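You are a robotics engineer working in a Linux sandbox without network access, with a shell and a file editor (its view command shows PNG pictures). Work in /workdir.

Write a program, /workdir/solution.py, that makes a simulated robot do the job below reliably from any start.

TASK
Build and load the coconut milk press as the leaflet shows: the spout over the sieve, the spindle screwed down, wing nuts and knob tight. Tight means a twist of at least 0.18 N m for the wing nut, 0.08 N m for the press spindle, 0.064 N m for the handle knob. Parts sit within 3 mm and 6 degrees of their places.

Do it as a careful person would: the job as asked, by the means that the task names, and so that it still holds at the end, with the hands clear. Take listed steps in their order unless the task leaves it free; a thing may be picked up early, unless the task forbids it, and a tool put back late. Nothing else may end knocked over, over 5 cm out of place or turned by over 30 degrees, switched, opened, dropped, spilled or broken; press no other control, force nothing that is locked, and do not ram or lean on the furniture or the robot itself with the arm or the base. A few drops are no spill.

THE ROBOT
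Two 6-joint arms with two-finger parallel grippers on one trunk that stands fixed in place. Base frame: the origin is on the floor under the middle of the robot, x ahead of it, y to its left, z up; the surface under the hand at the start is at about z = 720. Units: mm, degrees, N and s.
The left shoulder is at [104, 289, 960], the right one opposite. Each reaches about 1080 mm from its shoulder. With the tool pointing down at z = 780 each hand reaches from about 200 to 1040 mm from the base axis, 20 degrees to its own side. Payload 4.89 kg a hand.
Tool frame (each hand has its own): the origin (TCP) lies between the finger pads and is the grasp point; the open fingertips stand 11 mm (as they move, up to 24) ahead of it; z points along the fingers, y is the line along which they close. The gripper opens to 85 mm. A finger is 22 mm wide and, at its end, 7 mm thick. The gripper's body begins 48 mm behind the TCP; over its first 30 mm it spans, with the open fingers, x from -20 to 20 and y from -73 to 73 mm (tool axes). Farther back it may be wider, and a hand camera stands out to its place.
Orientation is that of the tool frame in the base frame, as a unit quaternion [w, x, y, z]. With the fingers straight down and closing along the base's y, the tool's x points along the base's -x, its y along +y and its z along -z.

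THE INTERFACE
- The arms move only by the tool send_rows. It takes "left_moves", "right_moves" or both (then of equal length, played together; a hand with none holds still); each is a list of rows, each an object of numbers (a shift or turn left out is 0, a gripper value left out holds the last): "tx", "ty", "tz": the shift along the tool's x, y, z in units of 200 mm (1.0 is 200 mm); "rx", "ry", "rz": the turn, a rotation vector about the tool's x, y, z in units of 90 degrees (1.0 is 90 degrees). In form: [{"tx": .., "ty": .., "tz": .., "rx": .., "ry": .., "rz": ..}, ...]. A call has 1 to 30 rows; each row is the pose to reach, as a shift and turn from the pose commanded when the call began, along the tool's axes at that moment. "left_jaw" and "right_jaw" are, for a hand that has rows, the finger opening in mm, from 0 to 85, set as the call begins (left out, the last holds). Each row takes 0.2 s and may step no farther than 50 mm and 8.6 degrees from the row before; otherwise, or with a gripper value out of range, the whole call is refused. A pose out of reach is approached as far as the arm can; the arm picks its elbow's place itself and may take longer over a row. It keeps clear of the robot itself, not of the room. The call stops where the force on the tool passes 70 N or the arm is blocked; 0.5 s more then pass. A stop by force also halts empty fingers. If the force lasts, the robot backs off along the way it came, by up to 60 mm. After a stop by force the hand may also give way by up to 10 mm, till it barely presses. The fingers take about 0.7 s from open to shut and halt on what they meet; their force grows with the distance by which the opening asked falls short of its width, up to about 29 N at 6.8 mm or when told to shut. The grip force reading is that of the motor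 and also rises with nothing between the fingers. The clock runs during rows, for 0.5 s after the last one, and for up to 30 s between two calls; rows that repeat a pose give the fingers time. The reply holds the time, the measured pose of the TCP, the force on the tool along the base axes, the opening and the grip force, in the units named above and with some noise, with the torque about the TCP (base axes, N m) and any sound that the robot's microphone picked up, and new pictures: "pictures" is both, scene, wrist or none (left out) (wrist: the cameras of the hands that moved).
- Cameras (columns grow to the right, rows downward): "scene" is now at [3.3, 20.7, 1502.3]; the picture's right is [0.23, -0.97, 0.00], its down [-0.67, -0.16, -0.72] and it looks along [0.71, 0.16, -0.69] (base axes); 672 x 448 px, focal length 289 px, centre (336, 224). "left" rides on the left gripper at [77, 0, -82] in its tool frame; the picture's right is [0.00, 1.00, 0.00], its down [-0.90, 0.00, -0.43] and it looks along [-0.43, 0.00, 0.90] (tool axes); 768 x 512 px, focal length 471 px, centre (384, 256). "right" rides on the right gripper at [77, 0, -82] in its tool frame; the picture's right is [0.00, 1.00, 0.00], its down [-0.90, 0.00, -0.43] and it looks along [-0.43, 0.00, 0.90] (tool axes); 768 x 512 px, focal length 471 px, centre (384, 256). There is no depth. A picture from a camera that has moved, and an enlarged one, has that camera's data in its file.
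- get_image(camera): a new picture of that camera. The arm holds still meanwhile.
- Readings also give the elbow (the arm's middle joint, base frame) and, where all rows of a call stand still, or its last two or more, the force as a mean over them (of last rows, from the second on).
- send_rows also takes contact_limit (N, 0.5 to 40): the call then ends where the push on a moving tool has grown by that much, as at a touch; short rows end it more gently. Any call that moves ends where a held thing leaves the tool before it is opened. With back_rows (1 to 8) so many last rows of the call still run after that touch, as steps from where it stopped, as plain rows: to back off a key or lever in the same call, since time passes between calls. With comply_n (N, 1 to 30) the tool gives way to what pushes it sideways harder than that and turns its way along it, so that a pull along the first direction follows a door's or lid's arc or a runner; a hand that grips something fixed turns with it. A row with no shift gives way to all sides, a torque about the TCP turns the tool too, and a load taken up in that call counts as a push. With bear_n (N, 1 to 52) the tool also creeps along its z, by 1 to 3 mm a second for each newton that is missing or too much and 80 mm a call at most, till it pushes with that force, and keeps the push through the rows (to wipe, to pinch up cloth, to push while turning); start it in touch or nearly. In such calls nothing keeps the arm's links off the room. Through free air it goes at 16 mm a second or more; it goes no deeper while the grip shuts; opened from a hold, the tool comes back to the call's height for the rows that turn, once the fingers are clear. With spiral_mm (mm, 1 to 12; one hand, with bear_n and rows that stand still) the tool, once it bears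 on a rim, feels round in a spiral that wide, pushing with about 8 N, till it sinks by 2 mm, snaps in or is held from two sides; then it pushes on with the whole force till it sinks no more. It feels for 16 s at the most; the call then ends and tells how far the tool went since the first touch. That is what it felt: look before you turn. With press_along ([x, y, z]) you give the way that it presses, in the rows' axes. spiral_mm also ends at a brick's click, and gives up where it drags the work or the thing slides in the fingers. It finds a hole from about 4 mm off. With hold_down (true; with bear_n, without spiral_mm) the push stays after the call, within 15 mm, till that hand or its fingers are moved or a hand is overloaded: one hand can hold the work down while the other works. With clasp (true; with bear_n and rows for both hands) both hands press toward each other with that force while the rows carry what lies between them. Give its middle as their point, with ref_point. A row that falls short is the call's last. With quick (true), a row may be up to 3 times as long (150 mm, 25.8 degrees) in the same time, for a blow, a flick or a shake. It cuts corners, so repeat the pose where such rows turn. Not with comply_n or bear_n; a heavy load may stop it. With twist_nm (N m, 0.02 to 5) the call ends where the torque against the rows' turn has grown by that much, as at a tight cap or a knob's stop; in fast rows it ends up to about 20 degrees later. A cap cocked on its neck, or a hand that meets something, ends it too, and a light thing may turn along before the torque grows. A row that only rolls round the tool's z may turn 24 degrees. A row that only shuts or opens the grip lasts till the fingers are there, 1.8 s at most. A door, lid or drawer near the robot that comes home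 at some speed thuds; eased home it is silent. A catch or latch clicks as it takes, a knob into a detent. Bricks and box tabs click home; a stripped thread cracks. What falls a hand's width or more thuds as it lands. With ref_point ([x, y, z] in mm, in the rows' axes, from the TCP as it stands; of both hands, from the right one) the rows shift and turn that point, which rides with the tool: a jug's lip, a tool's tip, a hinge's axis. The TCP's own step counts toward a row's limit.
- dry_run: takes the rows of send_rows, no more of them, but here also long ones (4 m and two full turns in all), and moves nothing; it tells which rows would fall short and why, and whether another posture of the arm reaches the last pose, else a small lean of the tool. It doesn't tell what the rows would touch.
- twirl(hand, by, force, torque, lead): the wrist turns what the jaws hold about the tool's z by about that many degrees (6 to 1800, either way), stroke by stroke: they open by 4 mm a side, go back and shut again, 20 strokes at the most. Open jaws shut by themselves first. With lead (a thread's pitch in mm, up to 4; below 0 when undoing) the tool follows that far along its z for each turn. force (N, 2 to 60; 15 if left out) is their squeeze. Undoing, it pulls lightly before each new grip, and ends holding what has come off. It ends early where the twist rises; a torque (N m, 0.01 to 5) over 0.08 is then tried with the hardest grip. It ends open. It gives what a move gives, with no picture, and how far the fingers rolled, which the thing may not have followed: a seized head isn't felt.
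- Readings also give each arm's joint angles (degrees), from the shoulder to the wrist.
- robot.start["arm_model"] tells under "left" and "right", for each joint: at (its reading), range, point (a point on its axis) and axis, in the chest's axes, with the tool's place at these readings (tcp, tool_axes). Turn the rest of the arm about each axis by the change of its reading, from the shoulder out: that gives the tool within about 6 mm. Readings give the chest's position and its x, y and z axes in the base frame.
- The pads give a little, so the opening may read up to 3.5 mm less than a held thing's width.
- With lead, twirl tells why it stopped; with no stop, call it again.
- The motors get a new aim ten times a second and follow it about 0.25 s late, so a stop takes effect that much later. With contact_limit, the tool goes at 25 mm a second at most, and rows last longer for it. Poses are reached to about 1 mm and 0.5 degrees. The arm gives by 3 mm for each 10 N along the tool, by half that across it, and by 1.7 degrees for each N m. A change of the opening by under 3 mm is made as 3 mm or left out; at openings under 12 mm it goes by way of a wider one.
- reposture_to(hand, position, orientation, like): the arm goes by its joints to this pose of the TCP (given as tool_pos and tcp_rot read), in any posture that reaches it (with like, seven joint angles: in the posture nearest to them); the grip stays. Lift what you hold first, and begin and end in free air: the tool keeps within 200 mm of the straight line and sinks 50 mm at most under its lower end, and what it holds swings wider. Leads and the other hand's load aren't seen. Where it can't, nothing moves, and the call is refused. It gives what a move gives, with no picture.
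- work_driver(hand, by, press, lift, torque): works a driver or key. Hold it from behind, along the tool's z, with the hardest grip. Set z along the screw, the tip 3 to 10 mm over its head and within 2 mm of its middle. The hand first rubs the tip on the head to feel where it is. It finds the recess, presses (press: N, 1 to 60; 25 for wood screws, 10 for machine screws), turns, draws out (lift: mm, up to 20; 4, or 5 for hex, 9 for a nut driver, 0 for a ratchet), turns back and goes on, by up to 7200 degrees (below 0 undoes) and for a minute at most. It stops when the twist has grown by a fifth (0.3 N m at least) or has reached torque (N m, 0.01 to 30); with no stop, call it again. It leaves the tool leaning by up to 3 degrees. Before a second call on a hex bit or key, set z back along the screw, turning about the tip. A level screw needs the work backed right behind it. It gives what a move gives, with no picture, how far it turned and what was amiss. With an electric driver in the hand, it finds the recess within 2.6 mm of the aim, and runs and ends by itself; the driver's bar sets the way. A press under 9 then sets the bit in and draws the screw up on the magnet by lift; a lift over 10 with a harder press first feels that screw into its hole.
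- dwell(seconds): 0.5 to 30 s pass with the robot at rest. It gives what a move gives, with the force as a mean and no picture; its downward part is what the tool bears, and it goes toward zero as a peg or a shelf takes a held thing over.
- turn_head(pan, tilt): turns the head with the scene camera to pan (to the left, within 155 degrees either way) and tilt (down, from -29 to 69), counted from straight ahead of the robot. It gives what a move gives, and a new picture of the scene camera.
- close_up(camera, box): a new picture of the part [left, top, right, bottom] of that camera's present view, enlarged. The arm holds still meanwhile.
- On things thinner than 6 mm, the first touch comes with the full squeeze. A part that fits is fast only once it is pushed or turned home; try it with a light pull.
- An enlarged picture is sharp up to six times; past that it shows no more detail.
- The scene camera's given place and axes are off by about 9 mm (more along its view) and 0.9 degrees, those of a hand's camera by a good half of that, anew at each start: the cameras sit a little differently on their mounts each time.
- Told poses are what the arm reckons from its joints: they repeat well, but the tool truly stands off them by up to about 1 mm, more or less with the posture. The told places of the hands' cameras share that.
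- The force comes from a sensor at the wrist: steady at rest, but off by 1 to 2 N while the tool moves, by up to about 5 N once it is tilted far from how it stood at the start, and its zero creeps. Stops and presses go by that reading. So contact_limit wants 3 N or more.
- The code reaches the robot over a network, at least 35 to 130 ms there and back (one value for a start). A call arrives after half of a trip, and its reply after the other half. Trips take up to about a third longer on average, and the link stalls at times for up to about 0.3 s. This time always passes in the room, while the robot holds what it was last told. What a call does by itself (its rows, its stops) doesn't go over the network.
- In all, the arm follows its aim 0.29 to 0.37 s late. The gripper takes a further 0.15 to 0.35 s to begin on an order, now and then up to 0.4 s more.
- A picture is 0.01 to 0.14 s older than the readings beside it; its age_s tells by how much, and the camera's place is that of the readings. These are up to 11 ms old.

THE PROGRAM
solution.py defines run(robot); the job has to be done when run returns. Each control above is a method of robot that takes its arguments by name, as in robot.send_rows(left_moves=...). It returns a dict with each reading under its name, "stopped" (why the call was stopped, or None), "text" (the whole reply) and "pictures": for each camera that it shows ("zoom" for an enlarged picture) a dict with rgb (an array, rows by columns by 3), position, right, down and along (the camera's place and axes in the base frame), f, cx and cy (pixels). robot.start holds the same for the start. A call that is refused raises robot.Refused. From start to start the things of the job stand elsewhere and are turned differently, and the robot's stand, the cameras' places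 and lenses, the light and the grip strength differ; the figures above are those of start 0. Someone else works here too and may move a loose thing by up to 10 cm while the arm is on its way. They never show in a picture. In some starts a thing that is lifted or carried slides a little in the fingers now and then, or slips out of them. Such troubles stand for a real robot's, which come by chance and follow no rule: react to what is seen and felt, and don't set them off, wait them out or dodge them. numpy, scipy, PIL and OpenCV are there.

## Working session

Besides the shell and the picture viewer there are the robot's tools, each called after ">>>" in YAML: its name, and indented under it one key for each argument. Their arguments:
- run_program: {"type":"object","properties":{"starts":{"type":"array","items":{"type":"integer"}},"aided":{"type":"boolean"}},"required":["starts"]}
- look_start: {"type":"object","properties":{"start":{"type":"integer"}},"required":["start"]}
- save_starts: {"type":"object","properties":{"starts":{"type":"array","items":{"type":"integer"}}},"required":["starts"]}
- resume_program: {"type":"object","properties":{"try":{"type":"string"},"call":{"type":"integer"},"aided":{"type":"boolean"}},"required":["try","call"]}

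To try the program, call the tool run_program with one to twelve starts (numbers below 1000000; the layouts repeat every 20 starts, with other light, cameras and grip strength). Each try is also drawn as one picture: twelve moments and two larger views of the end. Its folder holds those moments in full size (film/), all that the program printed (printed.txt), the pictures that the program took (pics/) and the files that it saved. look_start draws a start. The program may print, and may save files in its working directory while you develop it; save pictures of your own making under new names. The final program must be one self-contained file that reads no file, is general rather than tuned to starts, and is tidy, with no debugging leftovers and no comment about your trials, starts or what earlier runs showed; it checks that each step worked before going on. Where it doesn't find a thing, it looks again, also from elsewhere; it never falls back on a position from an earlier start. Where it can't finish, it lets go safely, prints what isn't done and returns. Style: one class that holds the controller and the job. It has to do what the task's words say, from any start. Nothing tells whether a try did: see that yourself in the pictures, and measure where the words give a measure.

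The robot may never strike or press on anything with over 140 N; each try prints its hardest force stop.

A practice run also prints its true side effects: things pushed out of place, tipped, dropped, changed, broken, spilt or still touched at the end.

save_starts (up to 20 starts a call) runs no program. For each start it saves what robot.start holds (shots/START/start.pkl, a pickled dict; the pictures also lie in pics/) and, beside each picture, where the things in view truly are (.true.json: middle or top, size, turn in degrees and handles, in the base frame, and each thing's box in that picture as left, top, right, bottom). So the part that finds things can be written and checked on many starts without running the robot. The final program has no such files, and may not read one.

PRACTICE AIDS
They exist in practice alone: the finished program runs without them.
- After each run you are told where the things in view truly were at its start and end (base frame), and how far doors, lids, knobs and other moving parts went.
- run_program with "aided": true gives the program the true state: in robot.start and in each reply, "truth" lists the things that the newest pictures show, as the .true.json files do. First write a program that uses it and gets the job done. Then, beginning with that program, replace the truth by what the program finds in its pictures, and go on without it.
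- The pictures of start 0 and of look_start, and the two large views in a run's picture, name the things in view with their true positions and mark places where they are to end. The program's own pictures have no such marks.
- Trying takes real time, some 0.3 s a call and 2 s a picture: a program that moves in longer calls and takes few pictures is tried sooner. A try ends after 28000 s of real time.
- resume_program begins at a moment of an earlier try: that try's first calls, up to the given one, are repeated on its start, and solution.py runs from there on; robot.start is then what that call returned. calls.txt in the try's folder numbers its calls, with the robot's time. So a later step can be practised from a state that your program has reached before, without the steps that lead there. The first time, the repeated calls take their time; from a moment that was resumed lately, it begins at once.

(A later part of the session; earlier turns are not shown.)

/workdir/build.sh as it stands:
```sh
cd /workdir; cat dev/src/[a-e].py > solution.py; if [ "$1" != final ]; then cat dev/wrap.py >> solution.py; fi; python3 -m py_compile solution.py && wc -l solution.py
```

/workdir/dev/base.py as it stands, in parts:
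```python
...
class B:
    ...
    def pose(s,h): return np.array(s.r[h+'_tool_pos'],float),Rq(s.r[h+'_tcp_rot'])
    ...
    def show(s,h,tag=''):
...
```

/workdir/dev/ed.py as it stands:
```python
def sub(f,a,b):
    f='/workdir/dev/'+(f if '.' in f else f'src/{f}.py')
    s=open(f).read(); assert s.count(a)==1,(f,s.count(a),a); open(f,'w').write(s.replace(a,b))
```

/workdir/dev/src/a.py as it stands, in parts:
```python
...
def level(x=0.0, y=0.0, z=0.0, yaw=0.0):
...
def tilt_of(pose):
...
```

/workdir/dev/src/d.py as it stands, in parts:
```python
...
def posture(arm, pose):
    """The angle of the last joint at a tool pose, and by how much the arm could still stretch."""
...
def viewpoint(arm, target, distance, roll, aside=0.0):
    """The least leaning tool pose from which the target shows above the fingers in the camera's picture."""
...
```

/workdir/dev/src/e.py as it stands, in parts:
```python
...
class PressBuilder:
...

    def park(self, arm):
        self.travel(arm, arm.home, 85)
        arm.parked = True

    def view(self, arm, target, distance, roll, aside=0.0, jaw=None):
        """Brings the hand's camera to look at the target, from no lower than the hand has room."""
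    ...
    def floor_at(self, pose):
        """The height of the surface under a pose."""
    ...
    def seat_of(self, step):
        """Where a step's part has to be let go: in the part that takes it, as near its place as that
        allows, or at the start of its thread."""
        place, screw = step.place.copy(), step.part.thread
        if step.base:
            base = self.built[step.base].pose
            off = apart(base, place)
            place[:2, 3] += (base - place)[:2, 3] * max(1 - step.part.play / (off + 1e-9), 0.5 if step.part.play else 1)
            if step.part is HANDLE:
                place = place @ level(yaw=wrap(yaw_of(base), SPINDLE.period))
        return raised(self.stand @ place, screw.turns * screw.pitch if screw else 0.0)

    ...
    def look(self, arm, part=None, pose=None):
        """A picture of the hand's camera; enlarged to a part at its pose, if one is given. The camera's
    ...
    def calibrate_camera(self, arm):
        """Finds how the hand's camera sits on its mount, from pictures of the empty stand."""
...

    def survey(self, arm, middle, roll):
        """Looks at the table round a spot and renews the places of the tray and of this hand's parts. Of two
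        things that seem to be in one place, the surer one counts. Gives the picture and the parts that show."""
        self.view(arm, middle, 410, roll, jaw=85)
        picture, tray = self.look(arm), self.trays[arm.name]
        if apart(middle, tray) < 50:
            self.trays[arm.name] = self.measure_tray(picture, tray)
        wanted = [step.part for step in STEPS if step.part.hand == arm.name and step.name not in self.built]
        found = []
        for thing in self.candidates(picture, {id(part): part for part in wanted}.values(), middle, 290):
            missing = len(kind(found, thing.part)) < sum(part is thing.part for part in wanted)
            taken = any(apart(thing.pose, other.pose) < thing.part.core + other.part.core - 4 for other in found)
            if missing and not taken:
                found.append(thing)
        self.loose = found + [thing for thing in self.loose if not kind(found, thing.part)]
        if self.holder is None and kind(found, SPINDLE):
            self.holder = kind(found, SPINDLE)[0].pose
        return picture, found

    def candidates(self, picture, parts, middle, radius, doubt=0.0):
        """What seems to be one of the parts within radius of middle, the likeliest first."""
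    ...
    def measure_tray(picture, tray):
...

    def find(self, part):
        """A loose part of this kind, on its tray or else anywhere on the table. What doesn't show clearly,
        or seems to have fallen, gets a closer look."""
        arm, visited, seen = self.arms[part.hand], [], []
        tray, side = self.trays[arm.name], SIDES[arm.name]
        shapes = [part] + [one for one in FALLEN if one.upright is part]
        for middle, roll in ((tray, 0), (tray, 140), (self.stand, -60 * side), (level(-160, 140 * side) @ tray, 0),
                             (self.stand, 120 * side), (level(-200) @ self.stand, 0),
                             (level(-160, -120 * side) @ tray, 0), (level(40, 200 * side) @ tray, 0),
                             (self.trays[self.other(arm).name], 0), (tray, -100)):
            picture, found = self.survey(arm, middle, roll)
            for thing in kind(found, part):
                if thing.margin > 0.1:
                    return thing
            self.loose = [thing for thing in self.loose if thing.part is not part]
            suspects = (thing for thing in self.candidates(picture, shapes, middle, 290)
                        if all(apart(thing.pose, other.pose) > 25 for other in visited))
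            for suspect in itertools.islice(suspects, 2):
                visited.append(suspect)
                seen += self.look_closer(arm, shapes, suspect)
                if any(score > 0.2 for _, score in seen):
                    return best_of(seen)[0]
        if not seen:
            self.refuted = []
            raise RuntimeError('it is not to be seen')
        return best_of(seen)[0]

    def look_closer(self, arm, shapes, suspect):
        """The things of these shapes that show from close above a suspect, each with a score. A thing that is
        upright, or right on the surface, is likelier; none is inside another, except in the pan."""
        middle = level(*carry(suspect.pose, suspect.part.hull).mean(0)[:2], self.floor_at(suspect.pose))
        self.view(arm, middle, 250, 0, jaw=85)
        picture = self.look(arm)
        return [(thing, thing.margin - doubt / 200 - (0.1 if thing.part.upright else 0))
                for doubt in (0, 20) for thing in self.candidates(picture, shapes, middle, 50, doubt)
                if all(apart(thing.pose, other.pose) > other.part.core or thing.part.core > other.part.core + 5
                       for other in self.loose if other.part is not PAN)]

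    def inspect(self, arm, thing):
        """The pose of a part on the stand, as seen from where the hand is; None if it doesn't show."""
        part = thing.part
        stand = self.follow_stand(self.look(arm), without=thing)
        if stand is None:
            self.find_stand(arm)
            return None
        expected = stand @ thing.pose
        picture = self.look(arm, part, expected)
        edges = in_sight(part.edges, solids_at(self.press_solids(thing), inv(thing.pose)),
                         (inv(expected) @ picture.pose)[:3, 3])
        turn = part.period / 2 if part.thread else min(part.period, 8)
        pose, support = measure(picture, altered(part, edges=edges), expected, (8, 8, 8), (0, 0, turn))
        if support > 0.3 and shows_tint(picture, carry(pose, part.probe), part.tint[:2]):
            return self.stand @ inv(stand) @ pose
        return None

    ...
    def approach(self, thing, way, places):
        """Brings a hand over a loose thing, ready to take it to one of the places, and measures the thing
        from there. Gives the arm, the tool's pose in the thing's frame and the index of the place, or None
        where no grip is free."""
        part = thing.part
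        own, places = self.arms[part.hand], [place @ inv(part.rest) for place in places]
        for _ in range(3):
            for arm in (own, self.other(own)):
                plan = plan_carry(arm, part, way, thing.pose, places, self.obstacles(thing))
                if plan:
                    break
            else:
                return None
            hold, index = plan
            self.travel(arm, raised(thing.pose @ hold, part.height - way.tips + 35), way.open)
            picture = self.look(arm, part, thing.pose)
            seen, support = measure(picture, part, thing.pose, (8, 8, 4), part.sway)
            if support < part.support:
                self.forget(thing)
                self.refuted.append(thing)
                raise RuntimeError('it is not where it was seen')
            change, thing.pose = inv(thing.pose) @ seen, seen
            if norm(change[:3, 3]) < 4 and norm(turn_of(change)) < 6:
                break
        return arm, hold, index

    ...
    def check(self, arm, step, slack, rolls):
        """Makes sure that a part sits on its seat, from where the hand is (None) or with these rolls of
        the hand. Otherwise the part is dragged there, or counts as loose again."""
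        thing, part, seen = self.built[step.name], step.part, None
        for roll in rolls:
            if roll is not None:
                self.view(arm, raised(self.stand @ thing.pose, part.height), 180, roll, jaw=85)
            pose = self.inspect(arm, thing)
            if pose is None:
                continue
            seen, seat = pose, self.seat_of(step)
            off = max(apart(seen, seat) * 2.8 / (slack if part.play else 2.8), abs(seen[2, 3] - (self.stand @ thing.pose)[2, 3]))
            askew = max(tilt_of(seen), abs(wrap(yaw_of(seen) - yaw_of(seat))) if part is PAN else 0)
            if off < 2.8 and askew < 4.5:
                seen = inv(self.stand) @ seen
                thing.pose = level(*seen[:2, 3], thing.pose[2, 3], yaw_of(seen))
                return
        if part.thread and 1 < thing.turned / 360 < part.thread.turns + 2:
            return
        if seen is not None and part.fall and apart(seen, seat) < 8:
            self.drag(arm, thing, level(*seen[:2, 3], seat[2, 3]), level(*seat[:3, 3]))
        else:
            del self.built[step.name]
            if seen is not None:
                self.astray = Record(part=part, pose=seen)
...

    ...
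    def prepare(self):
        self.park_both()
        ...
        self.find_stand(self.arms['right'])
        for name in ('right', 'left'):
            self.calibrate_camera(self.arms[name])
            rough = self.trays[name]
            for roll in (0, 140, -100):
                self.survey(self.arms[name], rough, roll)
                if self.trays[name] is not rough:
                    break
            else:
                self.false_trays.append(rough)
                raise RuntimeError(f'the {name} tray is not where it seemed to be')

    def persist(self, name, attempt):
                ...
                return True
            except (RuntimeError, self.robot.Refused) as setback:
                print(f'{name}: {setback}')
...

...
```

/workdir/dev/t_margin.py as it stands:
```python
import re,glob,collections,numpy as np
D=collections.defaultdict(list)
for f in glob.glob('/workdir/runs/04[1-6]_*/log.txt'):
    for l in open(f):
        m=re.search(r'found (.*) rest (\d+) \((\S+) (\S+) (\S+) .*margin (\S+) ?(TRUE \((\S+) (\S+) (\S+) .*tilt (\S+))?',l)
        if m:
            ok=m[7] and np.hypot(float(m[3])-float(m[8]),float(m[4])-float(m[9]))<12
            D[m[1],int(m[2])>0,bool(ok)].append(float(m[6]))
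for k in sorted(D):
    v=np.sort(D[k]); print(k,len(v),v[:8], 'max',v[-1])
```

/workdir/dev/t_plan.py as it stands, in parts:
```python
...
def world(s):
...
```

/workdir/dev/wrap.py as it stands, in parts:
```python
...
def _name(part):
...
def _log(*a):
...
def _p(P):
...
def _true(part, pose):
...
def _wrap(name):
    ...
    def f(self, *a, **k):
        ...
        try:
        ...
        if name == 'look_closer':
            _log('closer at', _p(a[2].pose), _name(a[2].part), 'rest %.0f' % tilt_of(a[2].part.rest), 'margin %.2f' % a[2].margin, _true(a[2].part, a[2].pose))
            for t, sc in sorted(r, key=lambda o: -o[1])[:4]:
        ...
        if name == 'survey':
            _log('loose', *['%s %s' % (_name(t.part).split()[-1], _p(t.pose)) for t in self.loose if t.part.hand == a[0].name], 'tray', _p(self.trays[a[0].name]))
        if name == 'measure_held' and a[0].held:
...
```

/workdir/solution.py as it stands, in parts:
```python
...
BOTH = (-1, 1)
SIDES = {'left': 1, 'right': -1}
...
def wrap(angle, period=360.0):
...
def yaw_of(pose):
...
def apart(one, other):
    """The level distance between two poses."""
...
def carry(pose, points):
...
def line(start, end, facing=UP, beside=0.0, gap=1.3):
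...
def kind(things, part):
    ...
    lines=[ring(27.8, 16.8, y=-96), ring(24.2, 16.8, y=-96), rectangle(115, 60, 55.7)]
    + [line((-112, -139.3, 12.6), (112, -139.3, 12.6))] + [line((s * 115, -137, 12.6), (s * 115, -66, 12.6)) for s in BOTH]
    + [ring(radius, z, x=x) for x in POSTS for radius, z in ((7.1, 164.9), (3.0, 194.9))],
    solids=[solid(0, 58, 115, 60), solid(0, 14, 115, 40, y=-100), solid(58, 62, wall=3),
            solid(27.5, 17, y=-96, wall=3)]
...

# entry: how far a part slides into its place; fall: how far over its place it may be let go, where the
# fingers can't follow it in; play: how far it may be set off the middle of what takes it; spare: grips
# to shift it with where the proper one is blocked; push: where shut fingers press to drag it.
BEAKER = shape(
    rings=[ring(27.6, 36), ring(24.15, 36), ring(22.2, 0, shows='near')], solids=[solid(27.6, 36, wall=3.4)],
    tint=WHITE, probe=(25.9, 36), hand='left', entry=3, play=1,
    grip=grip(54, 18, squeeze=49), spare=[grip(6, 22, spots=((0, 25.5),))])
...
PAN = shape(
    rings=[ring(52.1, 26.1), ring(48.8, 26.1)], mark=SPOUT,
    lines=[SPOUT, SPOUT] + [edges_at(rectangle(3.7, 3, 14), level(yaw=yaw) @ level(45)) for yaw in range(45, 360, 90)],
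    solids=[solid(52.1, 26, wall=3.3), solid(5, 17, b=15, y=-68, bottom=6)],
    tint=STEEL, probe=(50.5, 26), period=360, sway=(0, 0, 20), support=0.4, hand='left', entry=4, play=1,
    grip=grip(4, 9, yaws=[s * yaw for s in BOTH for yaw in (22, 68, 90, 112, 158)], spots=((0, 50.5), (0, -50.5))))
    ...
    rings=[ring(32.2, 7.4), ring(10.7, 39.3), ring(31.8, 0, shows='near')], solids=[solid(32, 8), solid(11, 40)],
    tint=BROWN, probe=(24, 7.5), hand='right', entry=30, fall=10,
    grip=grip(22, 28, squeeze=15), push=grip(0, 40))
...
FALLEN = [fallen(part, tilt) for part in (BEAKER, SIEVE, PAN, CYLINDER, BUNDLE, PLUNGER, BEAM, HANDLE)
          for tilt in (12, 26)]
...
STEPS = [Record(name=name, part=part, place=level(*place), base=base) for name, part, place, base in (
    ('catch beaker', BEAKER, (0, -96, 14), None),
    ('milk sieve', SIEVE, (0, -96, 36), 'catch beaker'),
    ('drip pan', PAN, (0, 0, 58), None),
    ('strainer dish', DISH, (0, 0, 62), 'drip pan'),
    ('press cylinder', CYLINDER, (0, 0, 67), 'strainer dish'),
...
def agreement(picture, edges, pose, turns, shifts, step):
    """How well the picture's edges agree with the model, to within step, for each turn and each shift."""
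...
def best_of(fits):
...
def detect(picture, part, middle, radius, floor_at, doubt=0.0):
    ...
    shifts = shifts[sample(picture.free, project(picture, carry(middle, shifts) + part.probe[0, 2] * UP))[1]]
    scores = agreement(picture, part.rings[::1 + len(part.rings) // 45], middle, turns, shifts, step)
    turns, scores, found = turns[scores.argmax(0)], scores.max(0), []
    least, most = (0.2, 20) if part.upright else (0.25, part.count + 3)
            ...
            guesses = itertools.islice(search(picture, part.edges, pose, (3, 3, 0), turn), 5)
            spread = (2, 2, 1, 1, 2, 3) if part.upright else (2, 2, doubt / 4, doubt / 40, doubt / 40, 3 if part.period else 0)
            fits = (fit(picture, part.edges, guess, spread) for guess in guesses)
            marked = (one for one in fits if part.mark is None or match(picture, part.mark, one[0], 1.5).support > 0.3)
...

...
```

```bash
cd /workdir/dev; python3 t_margin.py; for r in 142 144 145 147 148 149 152 153; do echo == $r; cat ../runs/047_start$r/printed.txt | cut -c1-160 | head -14; done
```

```text
('catch beaker', False, True) 60 [0.13 0.14 0.16 0.19 0.2  0.2  0.2  0.22] max 0.43
('catch beaker', True, True) 2 [0.45 0.5 ] max 0.5
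('coconut bundle', False, False) 5 [0.01 0.03 0.05 0.11 0.21] max 0.21
('coconut bundle', False, True) 51 [0.36 0.38 0.41 0.42 0.42 0.44 0.44 0.44] max 0.57
('coconut bundle', True, False) 1 [0.25] max 0.25
('cross beam', False, False) 1 [0.06] max 0.06
('cross beam', False, True) 56 [0.21 0.25 0.4  0.4  0.41 0.41 0.43 0.43] max 0.52
('cross beam', True, False) 3 [0.18 0.46 0.53] max 0.53
('cross beam', True, True) 1 [0.38] max 0.38
('drip pan', False, False) 1 [0.09] max 0.09
('drip pan', False, True) 54 [0.02 0.1  0.11 0.12 0.12 0.15 0.15 0.15] max 0.34
('drip pan', True, False) 6 [0.14 0.14 0.2  0.22 0.25 0.48] max 0.48
('drip pan', True, True) 2 [0.43 0.54] max 0.54
('handle knob', False, False) 4 [0.01 0.01 0.09 0.24] max 0.24
('handle knob', False, True) 47 [0.03 0.04 0.04 0.04 0.06 0.07 0.09 0.17] max 0.49
('milk sieve', False, False) 1 [0.01] max 0.01
('milk sieve', False, True) 60 [0.33 0.33 0.34 0.34 0.34 0.34 0.34 0.35] max 0.49
('milk sieve', True, False) 3 [0.34 0.39 0.46] max 0.46
('milk sieve', True, True) 2 [0.42 0.47] max 0.47
('press cylinder', False, True) 50 [0.28 0.3  0.32 0.34 0.34 0.34 0.34 0.35] max 0.49
('press cylinder', True, False) 2 [0.36 0.41] max 0.41
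('press spindle', False, False) 2 [0.01 0.02] max 0.02
('press spindle', False, True) 43 [0.09 0.18 0.19 0.19 0.21 0.21 0.21 0.21] max 0.32
('press spindle', True, False) 29 [0.02 0.02 0.04 0.04 0.06 0.06 0.06 0.07] max 0.32
('press spindle', True, True) 8 [0.12 0.12 0.22 0.24 0.27 0.28 0.35 0.37] max 0.37
('strainer dish', False, True) 54 [0.01 0.04 0.06 0.06 0.08 0.1  0.1  0.1 ] max 0.34
('strainer dish', True, False) 1 [0.] max 0.0
('strainer dish', True, True) 5 [0.03 0.12 0.12 0.31 0.32] max 0.32
('turning handle', False, True) 44 [0.19 0.2  0.22 0.22 0.23 0.23 0.24 0.24] max 0.39
('wing nut', False, False) 23 [0.   0.01 0.01 0.01 0.01 0.01 0.01 0.01] max 0.14
('wing nut', False, True) 127 [0.01 0.12 0.13 0.13 0.14 0.15 0.16 0.18] max 0.42
('wooden plunger', False, False) 3 [0.11 0.18 0.24] max 0.24
('wooden plunger', False, True) 47 [0.28 0.28 0.28 0.29 0.29 0.3  0.3  0.3 ] max 0.42
('wooden plunger', True, True) 1 [0.31] max 0.31
== 142
DROP first wing nut row 6 of 15 at [792.  60. 962.] call 75
first wing nut: it slipped out of the fingers
DROP second wing nut row 2 of 15 at [841. -36. 956.] call 156
second wing nut: it slipped out of the fingers
DROP press spindle row 6 of 23 at [772.  -3. 997.] call 194
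press spindle: it slipped out of the fingers
== 144
DROP first wing nut row 6 of 12 at [670. -77. 948.] call 75
first wing nut: it slipped out of the fingers
DROP second wing nut row 3 of 13 at [ 723. -178.  957.] call 123
second wing nut: it slipped out of the fingers
second wing nut: the right arm was stopped: stopped in row 7 (right hand): the arm was blocked (forearm on something outside); the commanded pose is now the mea
second wing nut: no hand can get at it
second wing nut: it is not where it was seen
second wing nut: the right arm was stopped: stopped in row 7 (right hand): the arm was blocked (forearm on something outside); the commanded pose is now the mea
Traceback (most recent call last):
  File "solution.py", line 1621, in run
== 145
DROP first wing nut row 4 of 16 at [820. -41. 960.] call 59
first wing nut: it slipped out of the fingers
DROP second wing nut row 6 of 13 at [743.  66. 964.] call 97
second wing nut: it slipped out of the fingers
DROP press spindle row 6 of 23 at [764. -11. 988.] call 148
press spindle: it slipped out of the fingers
== 147
DROP first wing nut row 7 of 12 at [796.  -3. 969.] call 60
first wing nut: it slipped out of the fingers
first wing nut: it does not sit right
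second wing nut: no hand can get at it
second wing nut: it is not where it was seen
second wing nut: it is not where it was seen
second wing nut: it is not where it was seen
second wing nut: it is not where it was seen
second wing nut: it is not where it was seen
Traceback (most recent call last):
== 148
DROP first wing nut row 4 of 17 at [ 716. -279.  949.] call 62
first wing nut: it slipped out of the fingers
DROP second wing nut row 3 of 12 at [ 789. -276.  958.] call 98
second wing nut: it slipped out of the fingers
DROP press spindle row 3 of 12 at [ 809. -192.  988.] call 130
press spindle: it slipped out of the fingers
== 149
DROP first wing nut row 2 of 24 at [ 828. -269.  958.] call 75
first wing nut: it slipped out of the fingers
DROP second wing nut row 7 of 11 at [875. -83. 967.] call 112
second wing nut: it slipped out of the fingers
second wing nut: it does not sit right
Traceback (most recent call last):
  File "solution.py", line 1621, in run
    _run0(_Spy(robot))
    ~~~~~^^^^^^^^^^^^^
  File "solution.py", line 1509, in run
== 152
DROP first wing nut row 4 of 29 at [ 721. -228.  958.] call 90
first wing nut: it slipped out of the fingers
DROP second wing nut row 4 of 10 at [ 870. -121.  946.] call 128
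second wing nut: it slipped out of the fingers
Traceback (most recent call last):
  File "solution.py", line 1621, in run
    _run0(_Spy(robot))
    ~~~~~^^^^^^^^^^^^^
  File "solution.py", line 1509, in run
    PressBuilder(robot).run()
== 153
DROP first wing nut row 6 of 12 at [ 837. -106.  950.] call 59
first wing nut: it slipped out of the fingers
second wing nut: no hand can get at it
second wing nut: it is not where it was seen
second wing nut: it is not where it was seen
second wing nut: it is not where it was seen
second wing nut: it is not to be seen
second wing nut: no hand can get at it
second wing nut: it is not where it was seen
second wing nut: it is not where it was seen
FAILED second wing nut [([865.0, -80.0, 919.0], 0), ([735.0, -175.0, 727.0], 121)]
DROP press spindle row 7 of 11 at [777. -83. 996.] call 426
press spindle: it slipped out of the fingers
press spindle: it does not sit right
```

```bash
cd /workdir/runs; grep -n "forearm" 047_start144/log.txt | head -3 | cut -c1-260; n=$(grep -n "forearm" 047_start144/log.txt | head -1 | cut -d: -f1); sed -n "$((n-14)),$((n+2))p" 047_start144/log.txt | cut -c1-230; grep -m3 "stand True" 047_start144/log.txt | cut -c1-200
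```

```text
349: 169  436.2     > r 7 {'right_jaw': 85.0} [841.8 303.1 854.7] j7=0 w=85.3 F[0.1 -0.3 0.4] T[0.02 0.02 0.03] STOP row 7 (right hand): the arm was blocked (forearm on something ou
350: 169  436.2     !! look_closer the right arm was stopped: stopped in row 7 (right hand): the arm was blocked (forearm on something outside); the commanded pose is now the measured one
351: 169  436.2    !! find the right arm was stopped: stopped in row 7 (right hand): the arm was blocked (forearm on something outside); the commanded pose is now the measured one
 164  397.5    loose knob (780.9 -440.0 724.0 y-0.0 t0.0) handle (758.0 -509.8 720.0 y0.9 t0.0) spindle (793.8 -260.8 724.0 y-25.9 t0.0) plunger (702.8 -317.3 724.0 y-0.0 t0.0) tray (798.6 -345.0 720.0 y-89.8 t0.0)
 164  397.5    SURVEY right
 165  415.8     > r 18 {'right_jaw': 85.0} [706.0 194.4 1009.4] j7=0 w=85.3 F[-0.2 0.3 0.1] T[-0.05 -0.03 -0.01] 
 166  415.8     > get_image right
 166  415.8    loose knob (780.9 -440.0 724.0 y-0.0 t0.0) handle (758.0 -509.8 720.0 y0.9 t0.0) spindle (793.8 -260.8 724.0 y-25.9 t0.0) plunger (702.8 -317.3 724.0 y-0.0 t0.0) tray (798.6 -345.0 720.0 y-89.8 t0.0)
 166  415.8    LOOK_CLOSER right wing nut
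 167  430.6     > r 8 {'right_jaw': 85.0} [668.3 446.4 840.8] j7=0 w=85.3 F[0.6 1.3 0.0] T[-0.15 0.05 -0.01] 
 168  430.6     > get_image right
 168  430.6    closer at (725.1 536.1 720.1 y89.8 t9.0) wing nut rest 121 margin 0.15 TRUE (665.0 -39.0 908.0 y-155.0 t0.0) tilt 0
 168  430.6       seen rest 121 (773.4 534.9 720.0 y87.9 t4.4) margin 0.14 score 0.04
 168  430.6       seen rest 121 (759.8 535.2 719.9 y85.8 t5.0) margin 0.13 score 0.03
 168  430.6       seen rest 121 (738.3 535.2 719.9 y89.7 t4.4) margin 0.12 score 0.02
 168  430.6       seen rest 121 (737.8 565.1 698.4 y89.6 t4.6) margin 0.16 score -0.04
 168  430.6    LOOK_CLOSER right wing nut
 169  436.2     > r 7 {'right_jaw': 85.0} [841.8 303.1 854.7] j7=0 w=85.3 F[0.1 -0.3 0.4] T[0.02 0.02 0.03] STOP row 7 (right hand): the arm was blocked (forearm on something ou
 169  436.2     !! look_closer the right arm was stopped: stopped in row 7 (right hand): the arm was blocked (forearm on something outside); the commanded pose is now the measured one
 169  436.2    !! find the right arm was stopped: stopped in row 7 (right hand): the arm was blocked (forearm on something outside); the commanded pose is now the measured one
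   5    9.6  stand True (746.5 -18.5 720.0 y10.9 t0.0) sup 0.86 TRUE (751.4 -22.7 720.0 y11.0 t0.0) tilt 0
  42   76.9   stand True (751.4 -22.1 720.0 y10.9 t0.0) sup 0.90 TRUE (751.4 -22.7 720.0 y11.0 t0.0) tilt 0
  49   91.6    stand True (751.2 -22.2 720.0 y10.9 t0.0) sup 0.90 TRUE (751.4 -22.7 720.0 y11.0 t0.0) tilt 0
```

```bash
cd /workdir/dev; cat t_plan.py | head -40; cat kin.py | head -40
```

```text
import time,pickle,sys,glob,json
exec(''.join(open(f'/workdir/dev/src/{k}.py').read() for k in 'abcde'))
NM={'catch beaker':BEAKER,'milk sieve':SIEVE,'drip pan':PAN,'strainer dish':DISH,'press cylinder':CYLINDER,'coconut bundle':BUNDLE,'wooden plunger':PLUNGER,'cross beam':BEAM,'turning handle':HANDLE,'wing nut':NUT,'press spindle':SPINDLE,'handle knob':KNOB}
def truth(s):
    T={}
    for f in glob.glob(f'/workdir/shots/{s}/pics/*.true.json'):
        t=json.load(open(f)); t=t['things'] if isinstance(t,dict) else t
        for x in t: T[x['name'],tuple(x['centre']) if x['name']=='wing nut' else 0]=x
    f=glob.glob(f'/workdir/runs/02[23]_start{s+20}/log.pkl')
    if f:
        for e in pickle.load(open(f[0],'rb')):
            for x in e['truth']: T.setdefault((x['name'],tuple(x['centre']) if x['name']=='wing nut' else 0),x)
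    return list(T.values())
def tp(t):
    P=level(*t['centre'][:2],724 if t['foot_top_z'][0]>722 else 720,t['yaw'])
    return P@level(0,{'drip pan':17,'press stand':40}.get(t['name'],0))
def world(s):
    B=PressBuilder(Record(start=pickle.load(open(f'/workdir/shots/{s}/start.pkl','rb'))))
    for t in truth(s):
        if t['name']=='press stand': B.stand=tp(t)
        elif 'tray' in t['name'] and 'teal' in t['name']: B.trays['left' if 'press' in t['name'] else 'right']=level(*t['centre'][:2],720,t['yaw'])
        elif t['name'] in NM: B.loose.append(Record(part=NM[t['name']],pose=tp(t)))
        if t['name']=='press spindle': B.holder=tp(t)
    if 'right' not in B.trays: B.trays['right']=level(*B.holder[:2,3],720,yaw_of(B.holder))@level(85,5)
    return B
if __name__=='__main__':
  for s in [int(a) for a in sys.argv[1:]] or range(20):
    B=world(s); out=[]; t0=time.time()
    for st in STEPS:
        part=st.part; th=[t for t in B.loose if t.part is part]
        turns=[level(yaw=y) for y in range(0,360,60 if part is HANDLE else 15 if part is NUT else part.period or 15)]
        txt=st.name.split()[-1][:4]+':'
        if th:
            th=th[0]; places=[B.seat_of(st)@t for t in turns]
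            for arm in (B.arms[part.hand],B.other(B.arms[part.hand])):
                pl=plan_carry(arm,part,part.grip,th.pose,places,B.obstacles(th))
                if pl: break
            if pl:
                h=pl[0]; txt+=('' if arm.name==part.hand else arm.name[0].upper())+'%d'%round(-np.degrees(np.arcsin(h[2,0])))+('o' if part is BEAM and abs(h[0,3])>30 else '')
            else:
import numpy as np
from scipy.spatial.transform import Rotation
UP = np.array([0.0, 0.0, 1.0])
def unit(v): return v / np.linalg.norm(v, axis=-1, keepdims=True)
def wrap(a, period=360.0): return (a + period / 2) % period - period / 2
def frame(position=(0, 0, 0), turn=(0, 0, 0)):
    pose = np.eye(4); pose[:3, :3] = Rotation.from_rotvec(turn, degrees=True).as_matrix(); pose[:3, 3] = position
    return pose
def level(x, y, z, yaw=0.0): return frame((x, y, z), (0, 0, yaw))
def pointing(yaw, lean=0.0): return frame(turn=(0, 0, yaw)) @ frame(turn=(0, 180 - lean, 0))
def raised(pose, dz): return frame((0, 0, dz)) @ pose
def heading(v): return np.degrees(np.arctan2(v[1], v[0]))
class K:
    def __init__(self, robot):
        self.robot = robot; self.state = robot.start; self.truth = robot.start.get('truth')
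        self.arms = {}
        for hand in ('left', 'right'):
            m = robot.start['arm_model'][hand]
            P = np.array(m['point']); n = np.array(m['axis'][1]); flat = lambda v: np.linalg.norm(np.cross(v, n))
            self.arms[hand] = dict(base=P[0] + robot.start['chest position'], span=flat(P[3] - P[1]) + flat(P[4] - P[3]), side=(P[5] - P[0]) @ n,
                link=abs((P[6] - P[5]) @ m['axis'][5]), hand=abs((m['tcp'] - P[5]) @ m['axis'][6]))
        self.aim = {h: self.tool(h) for h in self.arms}
    def call(self, name, **k):
        r = getattr(self.robot, name)(**k)
        if 'left_tool_pos' in r: self.state = r
        if r.get('truth'): self.truth = r['truth']
        return r
    def tool(self, hand):
        w, x, y, z = self.state[hand + '_tcp_rot']
        return frame(self.state[hand + '_tool_pos'], Rotation.from_quat([x, y, z, w]).as_rotvec(degrees=True))
    def wrist(self, hand, position, axis):
        a = self.arms[hand]
        w = position - a['hand'] * axis - a['base']
        phi = np.arctan2(w[1], w[0]) - np.arcsin(a['side'] / np.hypot(w[0], w[1]))
        n = np.array([-np.sin(phi), np.cos(phi), 0]); out = unit(np.cross(axis, n))
        return out, a['span'] - np.linalg.norm(np.cross(w - a['link'] * out, n))
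    def posture(self, hand, pose):
        out, slack = self.wrist(hand, pose[:3, 3], pose[:3, 2])
        return np.degrees(np.arctan2(out @ pose[:3, 1], -out @ pose[:3, 0])), slack
    def rolled(self, hand, position, axis, roll):
```

```bash
cd /workdir/dev; python3 - <<'E'
from t_plan import *
B=world(4)
a=B.arms['right']; print(a.base,a.span,a.side,a.link,a.hand)
m=B.readings['arm_model']['right']; print(np.round(m['point'])); print(np.round(m['axis'],2)); print(m['tcp'], m['range'])
for tgt in [(725,536,720),(900,400,720),(950,0,720),(1000,-100,720),(1050,-300,720),(900,-600,720)]:
    p=viewpoint(a,level(*tgt),250,0); print(tgt,p[:3,3].round(),round(180-tilt_of(p)),np.round(posture(a,p)), 'wrist',(p[:3,3]-a.hand*p[:3,2]).round())
E
sed -n 165,172p ../runs/047_start144/calls.txt | cut -c1-300
```

```text
[  59.9 -419.9  959.9] 816.9083836767986 133.95620000000002 99.93154999999997 242.1106
[[  60. -420.    0.]
 [  64. -282.    0.]
 [  64. -282.    0.]
 [  95. -414.  424.]
 [ 480. -426.  347.]
 [ 484. -299.  347.]
 [ 583. -302.  247.]]
[[ 0.    0.    1.  ]
 [ 0.03  1.    0.  ]
 [ 0.    0.    0.  ]
 [ 0.03  1.    0.  ]
 [-0.03 -1.    0.  ]
 [-1.    0.03 -0.  ]
 [ 0.   -0.   -1.  ]]
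[583.5, -301.9, 104.6] [[-170.0, 170.0], [-95.0, 112.0], [0.0, 0.0], [2.0, 164.0], [-66.0, 273.0], [-170.0, 170.0], [-175.0, 175.0]]
(725, 536, 720) [667. 452. 841.] 42 [0. 1.] wrist [ 575.  319. 1021.]
(900, 400, 720) [827. 328. 841.] 42 [ 0. -8.] wrist [ 711.  215. 1021.]
(950, 0, 720) [918. -16. 874.] 15 [ 0. 29.] wrist [ 861.  -43. 1108.]
(1000, -100, 720) [ 958. -115.  872.] 18 [ 0. 40.] wrist [ 888. -139. 1103.]
(1050, -300, 720) [1006. -306.  872.] 18 [ 0. 36.] wrist [ 932. -315. 1103.]
(900, -600, 720) [ 905. -602.  878.] 0 [-0. 46.] wrist [ 905. -602. 1121.]
165 415.8 s send_rows
166 415.8 s get_image
167 430.6 s send_rows
168 430.6 s get_image
169 436.2 s send_rows
170 438.9 s send_rows
171 442.9 s send_rows
172 443.0 s get_image
```

```bash
cd /workdir/dev; cp -r src old/src_047; python3 - <<'E'
from ed import sub
sub('c',"""    scores = agreement(picture, part.rings[::1 + len(part.rings) // 45], middle, turns, shifts, step)
""","""    if not len(shifts):
        return []
    scores = agreement(picture, part.rings[::1 + len(part.rings) // 45], middle, turns, shifts, step)
""")
sub('c',"""            spread = (2, 2, 1, 1, 2, 3) if part.upright else (2, 2, doubt / 4, doubt / 40, doubt / 40, 3 if part.period else 0)
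""","""            lean, twist = doubt / 40, 3 if part.period else 0
            spread = (2, 2, 1, 1, 2, 3) if part.upright else (2, 2, doubt / 4, lean, lean, twist)
""")
sub('b',"""    + [line((-112, -139.3, 12.6), (112, -139.3, 12.6))] + [line((s * 115, -137, 12.6), (s * 115, -66, 12.6)) for s in BOTH]
""","""    + [line((-112, -139.3, 12.6), (112, -139.3, 12.6))]
    + [line((s * 115, -137, 12.6), (s * 115, -66, 12.6)) for s in BOTH]
""")
sub('e',"""    def park(self, arm):
""","""    def nearer_first(self, pose):
        return sorted(self.arms.values(), key=lambda arm: norm(pose[:2, 3] - arm.base[:2]))

    def park(self, arm):
""")
sub('e',"""            place[:2, 3] += (base - place)[:2, 3] * max(1 - step.part.play / (off + 1e-9), 0.5 if step.part.play else 1)
""","""            share = max(1 - step.part.play / (off + 1e-9), 0.5) if step.part.play else 1
            place[:2, 3] += share * (base - place)[:2, 3]
""")
sub('e',"""            off = max(apart(seen, seat) * 2.8 / (slack if part.play else 2.8), abs(seen[2, 3] - (self.stand @ thing.pose)[2, 3]))
            askew = max(tilt_of(seen), abs(wrap(yaw_of(seen) - yaw_of(seat))) if part is PAN else 0)
            if off < 2.8 and askew < 4.5:
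""","""            proud = abs((seen - self.stand @ thing.pose)[2, 3])
            askew = max(tilt_of(seen), abs(wrap(yaw_of(seen) - yaw_of(seat))) if part is PAN else 0)
            if apart(seen, seat) < (slack if part.play else 2.8) and proud < 2.8 and askew < 4.5:
""")
sub('e',"""    def survey(self, arm, middle, roll):
        \"\"\"Looks at the table round a spot and renews the places of the tray and of this hand's parts. Of two
        things that seem to be in one place, the surer one counts. Gives the picture and the parts that show.\"\"\"
        self.view(arm, middle, 410, roll, jaw=85)
        picture, tray = self.look(arm), self.trays[arm.name]
        if apart(middle, tray) < 50:
            self.trays[arm.name] = self.measure_tray(picture, tray)
        wanted = [step.part for step in STEPS if step.part.hand == arm.name and step.name not in self.built]
""","""    def look_down(self, middle, distance, roll):
        arm = self.nearer_first(middle)[0]
        self.view(arm, middle, distance, roll, jaw=85)
        return self.look(arm)

    def survey(self, side, middle, roll):
        \"\"\"Looks at the table round a spot and renews the places of one side's tray and parts. Of two things
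        that seem to be in one place, the surer one counts. Gives the picture and the parts that show.\"\"\"
        picture, tray = self.look_down(middle, 410, roll), self.trays[side]
        if apart(middle, tray) < 50:
            self.trays[side] = self.measure_tray(picture, tray)
        wanted = [step.part for step in STEPS if step.part.side == side and step.name not in self.built]
""")
s=open('src/e.py').read()
a=s.index("    def find(self, part):"); b=s.index("    def inspect(self")
s=s[:a]+'''    def find(self, part):
        """A loose part of this kind, on its tray or else anywhere on the table. Where it isn't plainly to be
        seen, whatever might be it, upright or fallen, gets a closer look."""
        tray, sign, visited, seen = self.trays[part.side], SIDES[part.side], [], []
        shapes = [part] + [one for one in FALLEN if one.upright is part]
        views = ((tray, 0), (tray, 140), (self.stand, -60 * sign), (level(-160, 140 * sign) @ tray, 0),
                 (self.stand, 120 * sign), (level(-200) @ self.stand, 0), (level(-160, -120 * sign) @ tray, 0),
                 (level(40, 200 * sign) @ tray, 0), *((one, -100) for one in self.trays.values()))
        for count, (middle, roll) in enumerate(views):
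            picture, found = self.survey(part.side, middle, roll)
            for thing in kind(found, part):
                if thing.margin > 0.1 or count < 2 and not kind(self.refuted, part):
                    return thing
            self.loose = [thing for thing in self.loose if thing.part is not part]
            suspects = (thing for thing in (self.candidates(picture, shapes, middle, 290) if count else ())
                        if all(apart(thing.pose, other.pose) > 25 for other in visited))
            for suspect in itertools.islice(suspects, 2):
                visited.append(suspect)
                seen += self.look_closer(shapes, suspect)
                if any(score > 0.2 for _, score in seen):
                    return best_of(seen)[0]
        if not seen:
            self.refuted = []
            raise RuntimeError('it is not to be seen')
        return best_of(seen)[0]

    def look_closer(self, shapes, suspect):
        """The things of these shapes that show from close above a suspect, each with a score. A thing that is
        upright, or right on the surface, is likelier; none is inside another, except in the pan."""
        middle = level(*carry(suspect.pose, suspect.part.hull).mean(0)[:2], self.floor_at(suspect.pose))
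        picture = self.look_down(middle, 250, 0)
        return [(thing, thing.margin - doubt / 200 - (0.1 if thing.part.upright else 0))
                for doubt in (0, 20) for thing in self.candidates(picture, shapes, middle, 50, doubt)
                if all(apart(thing.pose, other.pose) > other.part.core or thing.part.core > other.part.core + 5
                       for other in self.loose if other.part is not PAN)]

'''+s[b:]
open('src/e.py','w').write(s)
sub('e',"""        own, places = self.arms[part.hand], [place @ inv(part.rest) for place in places]
        for _ in range(3):
            for arm in (own, self.other(own)):
""","""        places = [place @ inv(part.rest) for place in places]
        for _ in range(3):
            for arm in self.nearer_first(thing.pose):
""")
sub('e',"""        for name in ('right', 'left'):
            self.calibrate_camera(self.arms[name])
            rough = self.trays[name]
            for roll in (0, 140, -100):
                self.survey(self.arms[name], rough, roll)
                if self.trays[name] is not rough:
                    break
            else:
                self.false_trays.append(rough)
                raise RuntimeError(f'the {name} tray is not where it seemed to be')
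""","""        for side in ('right', 'left'):
            self.calibrate_camera(self.arms[side])
            rough = self.trays[side]
            for roll in (0, 140, -100):
                self.survey(side, rough, roll)
                if self.trays[side] is not rough:
                    break
            else:
                self.false_trays.append(rough)
                raise RuntimeError(f'the {side} tray is not where it seemed to be')
""")
sub('e',"except (RuntimeError, self.robot.Refused) as setback:","except (RuntimeError, ValueError, self.robot.Refused) as setback:")
import re
for f in 'be':
    s=open(f'src/{f}.py').read()
    s=s.replace("hand='left'","side='left'").replace("hand='right'","side='right'").replace('part.hand','part.side')
    open(f'src/{f}.py','w').write(s)
sub('b',"""# entry: how far a part slides into its place; fall: how far over its place it may be let go, where the
# fingers can't follow it in; play: how far it may be set off the middle of what takes it; spare: grips
# to shift it with where the proper one is blocked; push: where shut fingers press to drag it.
""","""# side: the tray that a part comes on; entry: how far it slides into its place; fall: how far over its place
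# it may be let go, where the fingers can't follow it in; play: how far it may be set off the middle of what
# takes it; spare: grips to shift it with where the proper one is blocked; push: where shut fingers press
# to drag it.
""")
sub('wrap.py',"""            _log('closer at', _p(a[2].pose), _name(a[2].part), 'rest %.0f' % tilt_of(a[2].part.rest), 'margin %.2f' % a[2].margin, _true(a[2].part, a[2].pose))""",
"""            _log('closer at', _p(a[1].pose), _name(a[1].part), 'rest %.0f' % tilt_of(a[1].part.rest), 'margin %.2f' % a[1].margin, _true(a[1].part, a[1].pose))""")
sub('wrap.py',"if t.part.hand == a[0].name], 'tray', _p(self.trays[a[0].name]))","if t.part.side == a[0]], 'tray', _p(self.trays[a[0]]))")
E
sed -i 's/part\.hand/part.side/g' t_*.py exp_*.py
cd ..; bash build.sh final; awk 'length>120{print FILENAME": "FNR": "length}' solution.py; grep -n "\.hand\b" solution.py; python3 -m pyflakes solution.py 2>&1 | head
```

```text
1520 solution.py
662:    centre = position - arm.hand * axis - arm.base
python3.13: No module named pyflakes
```

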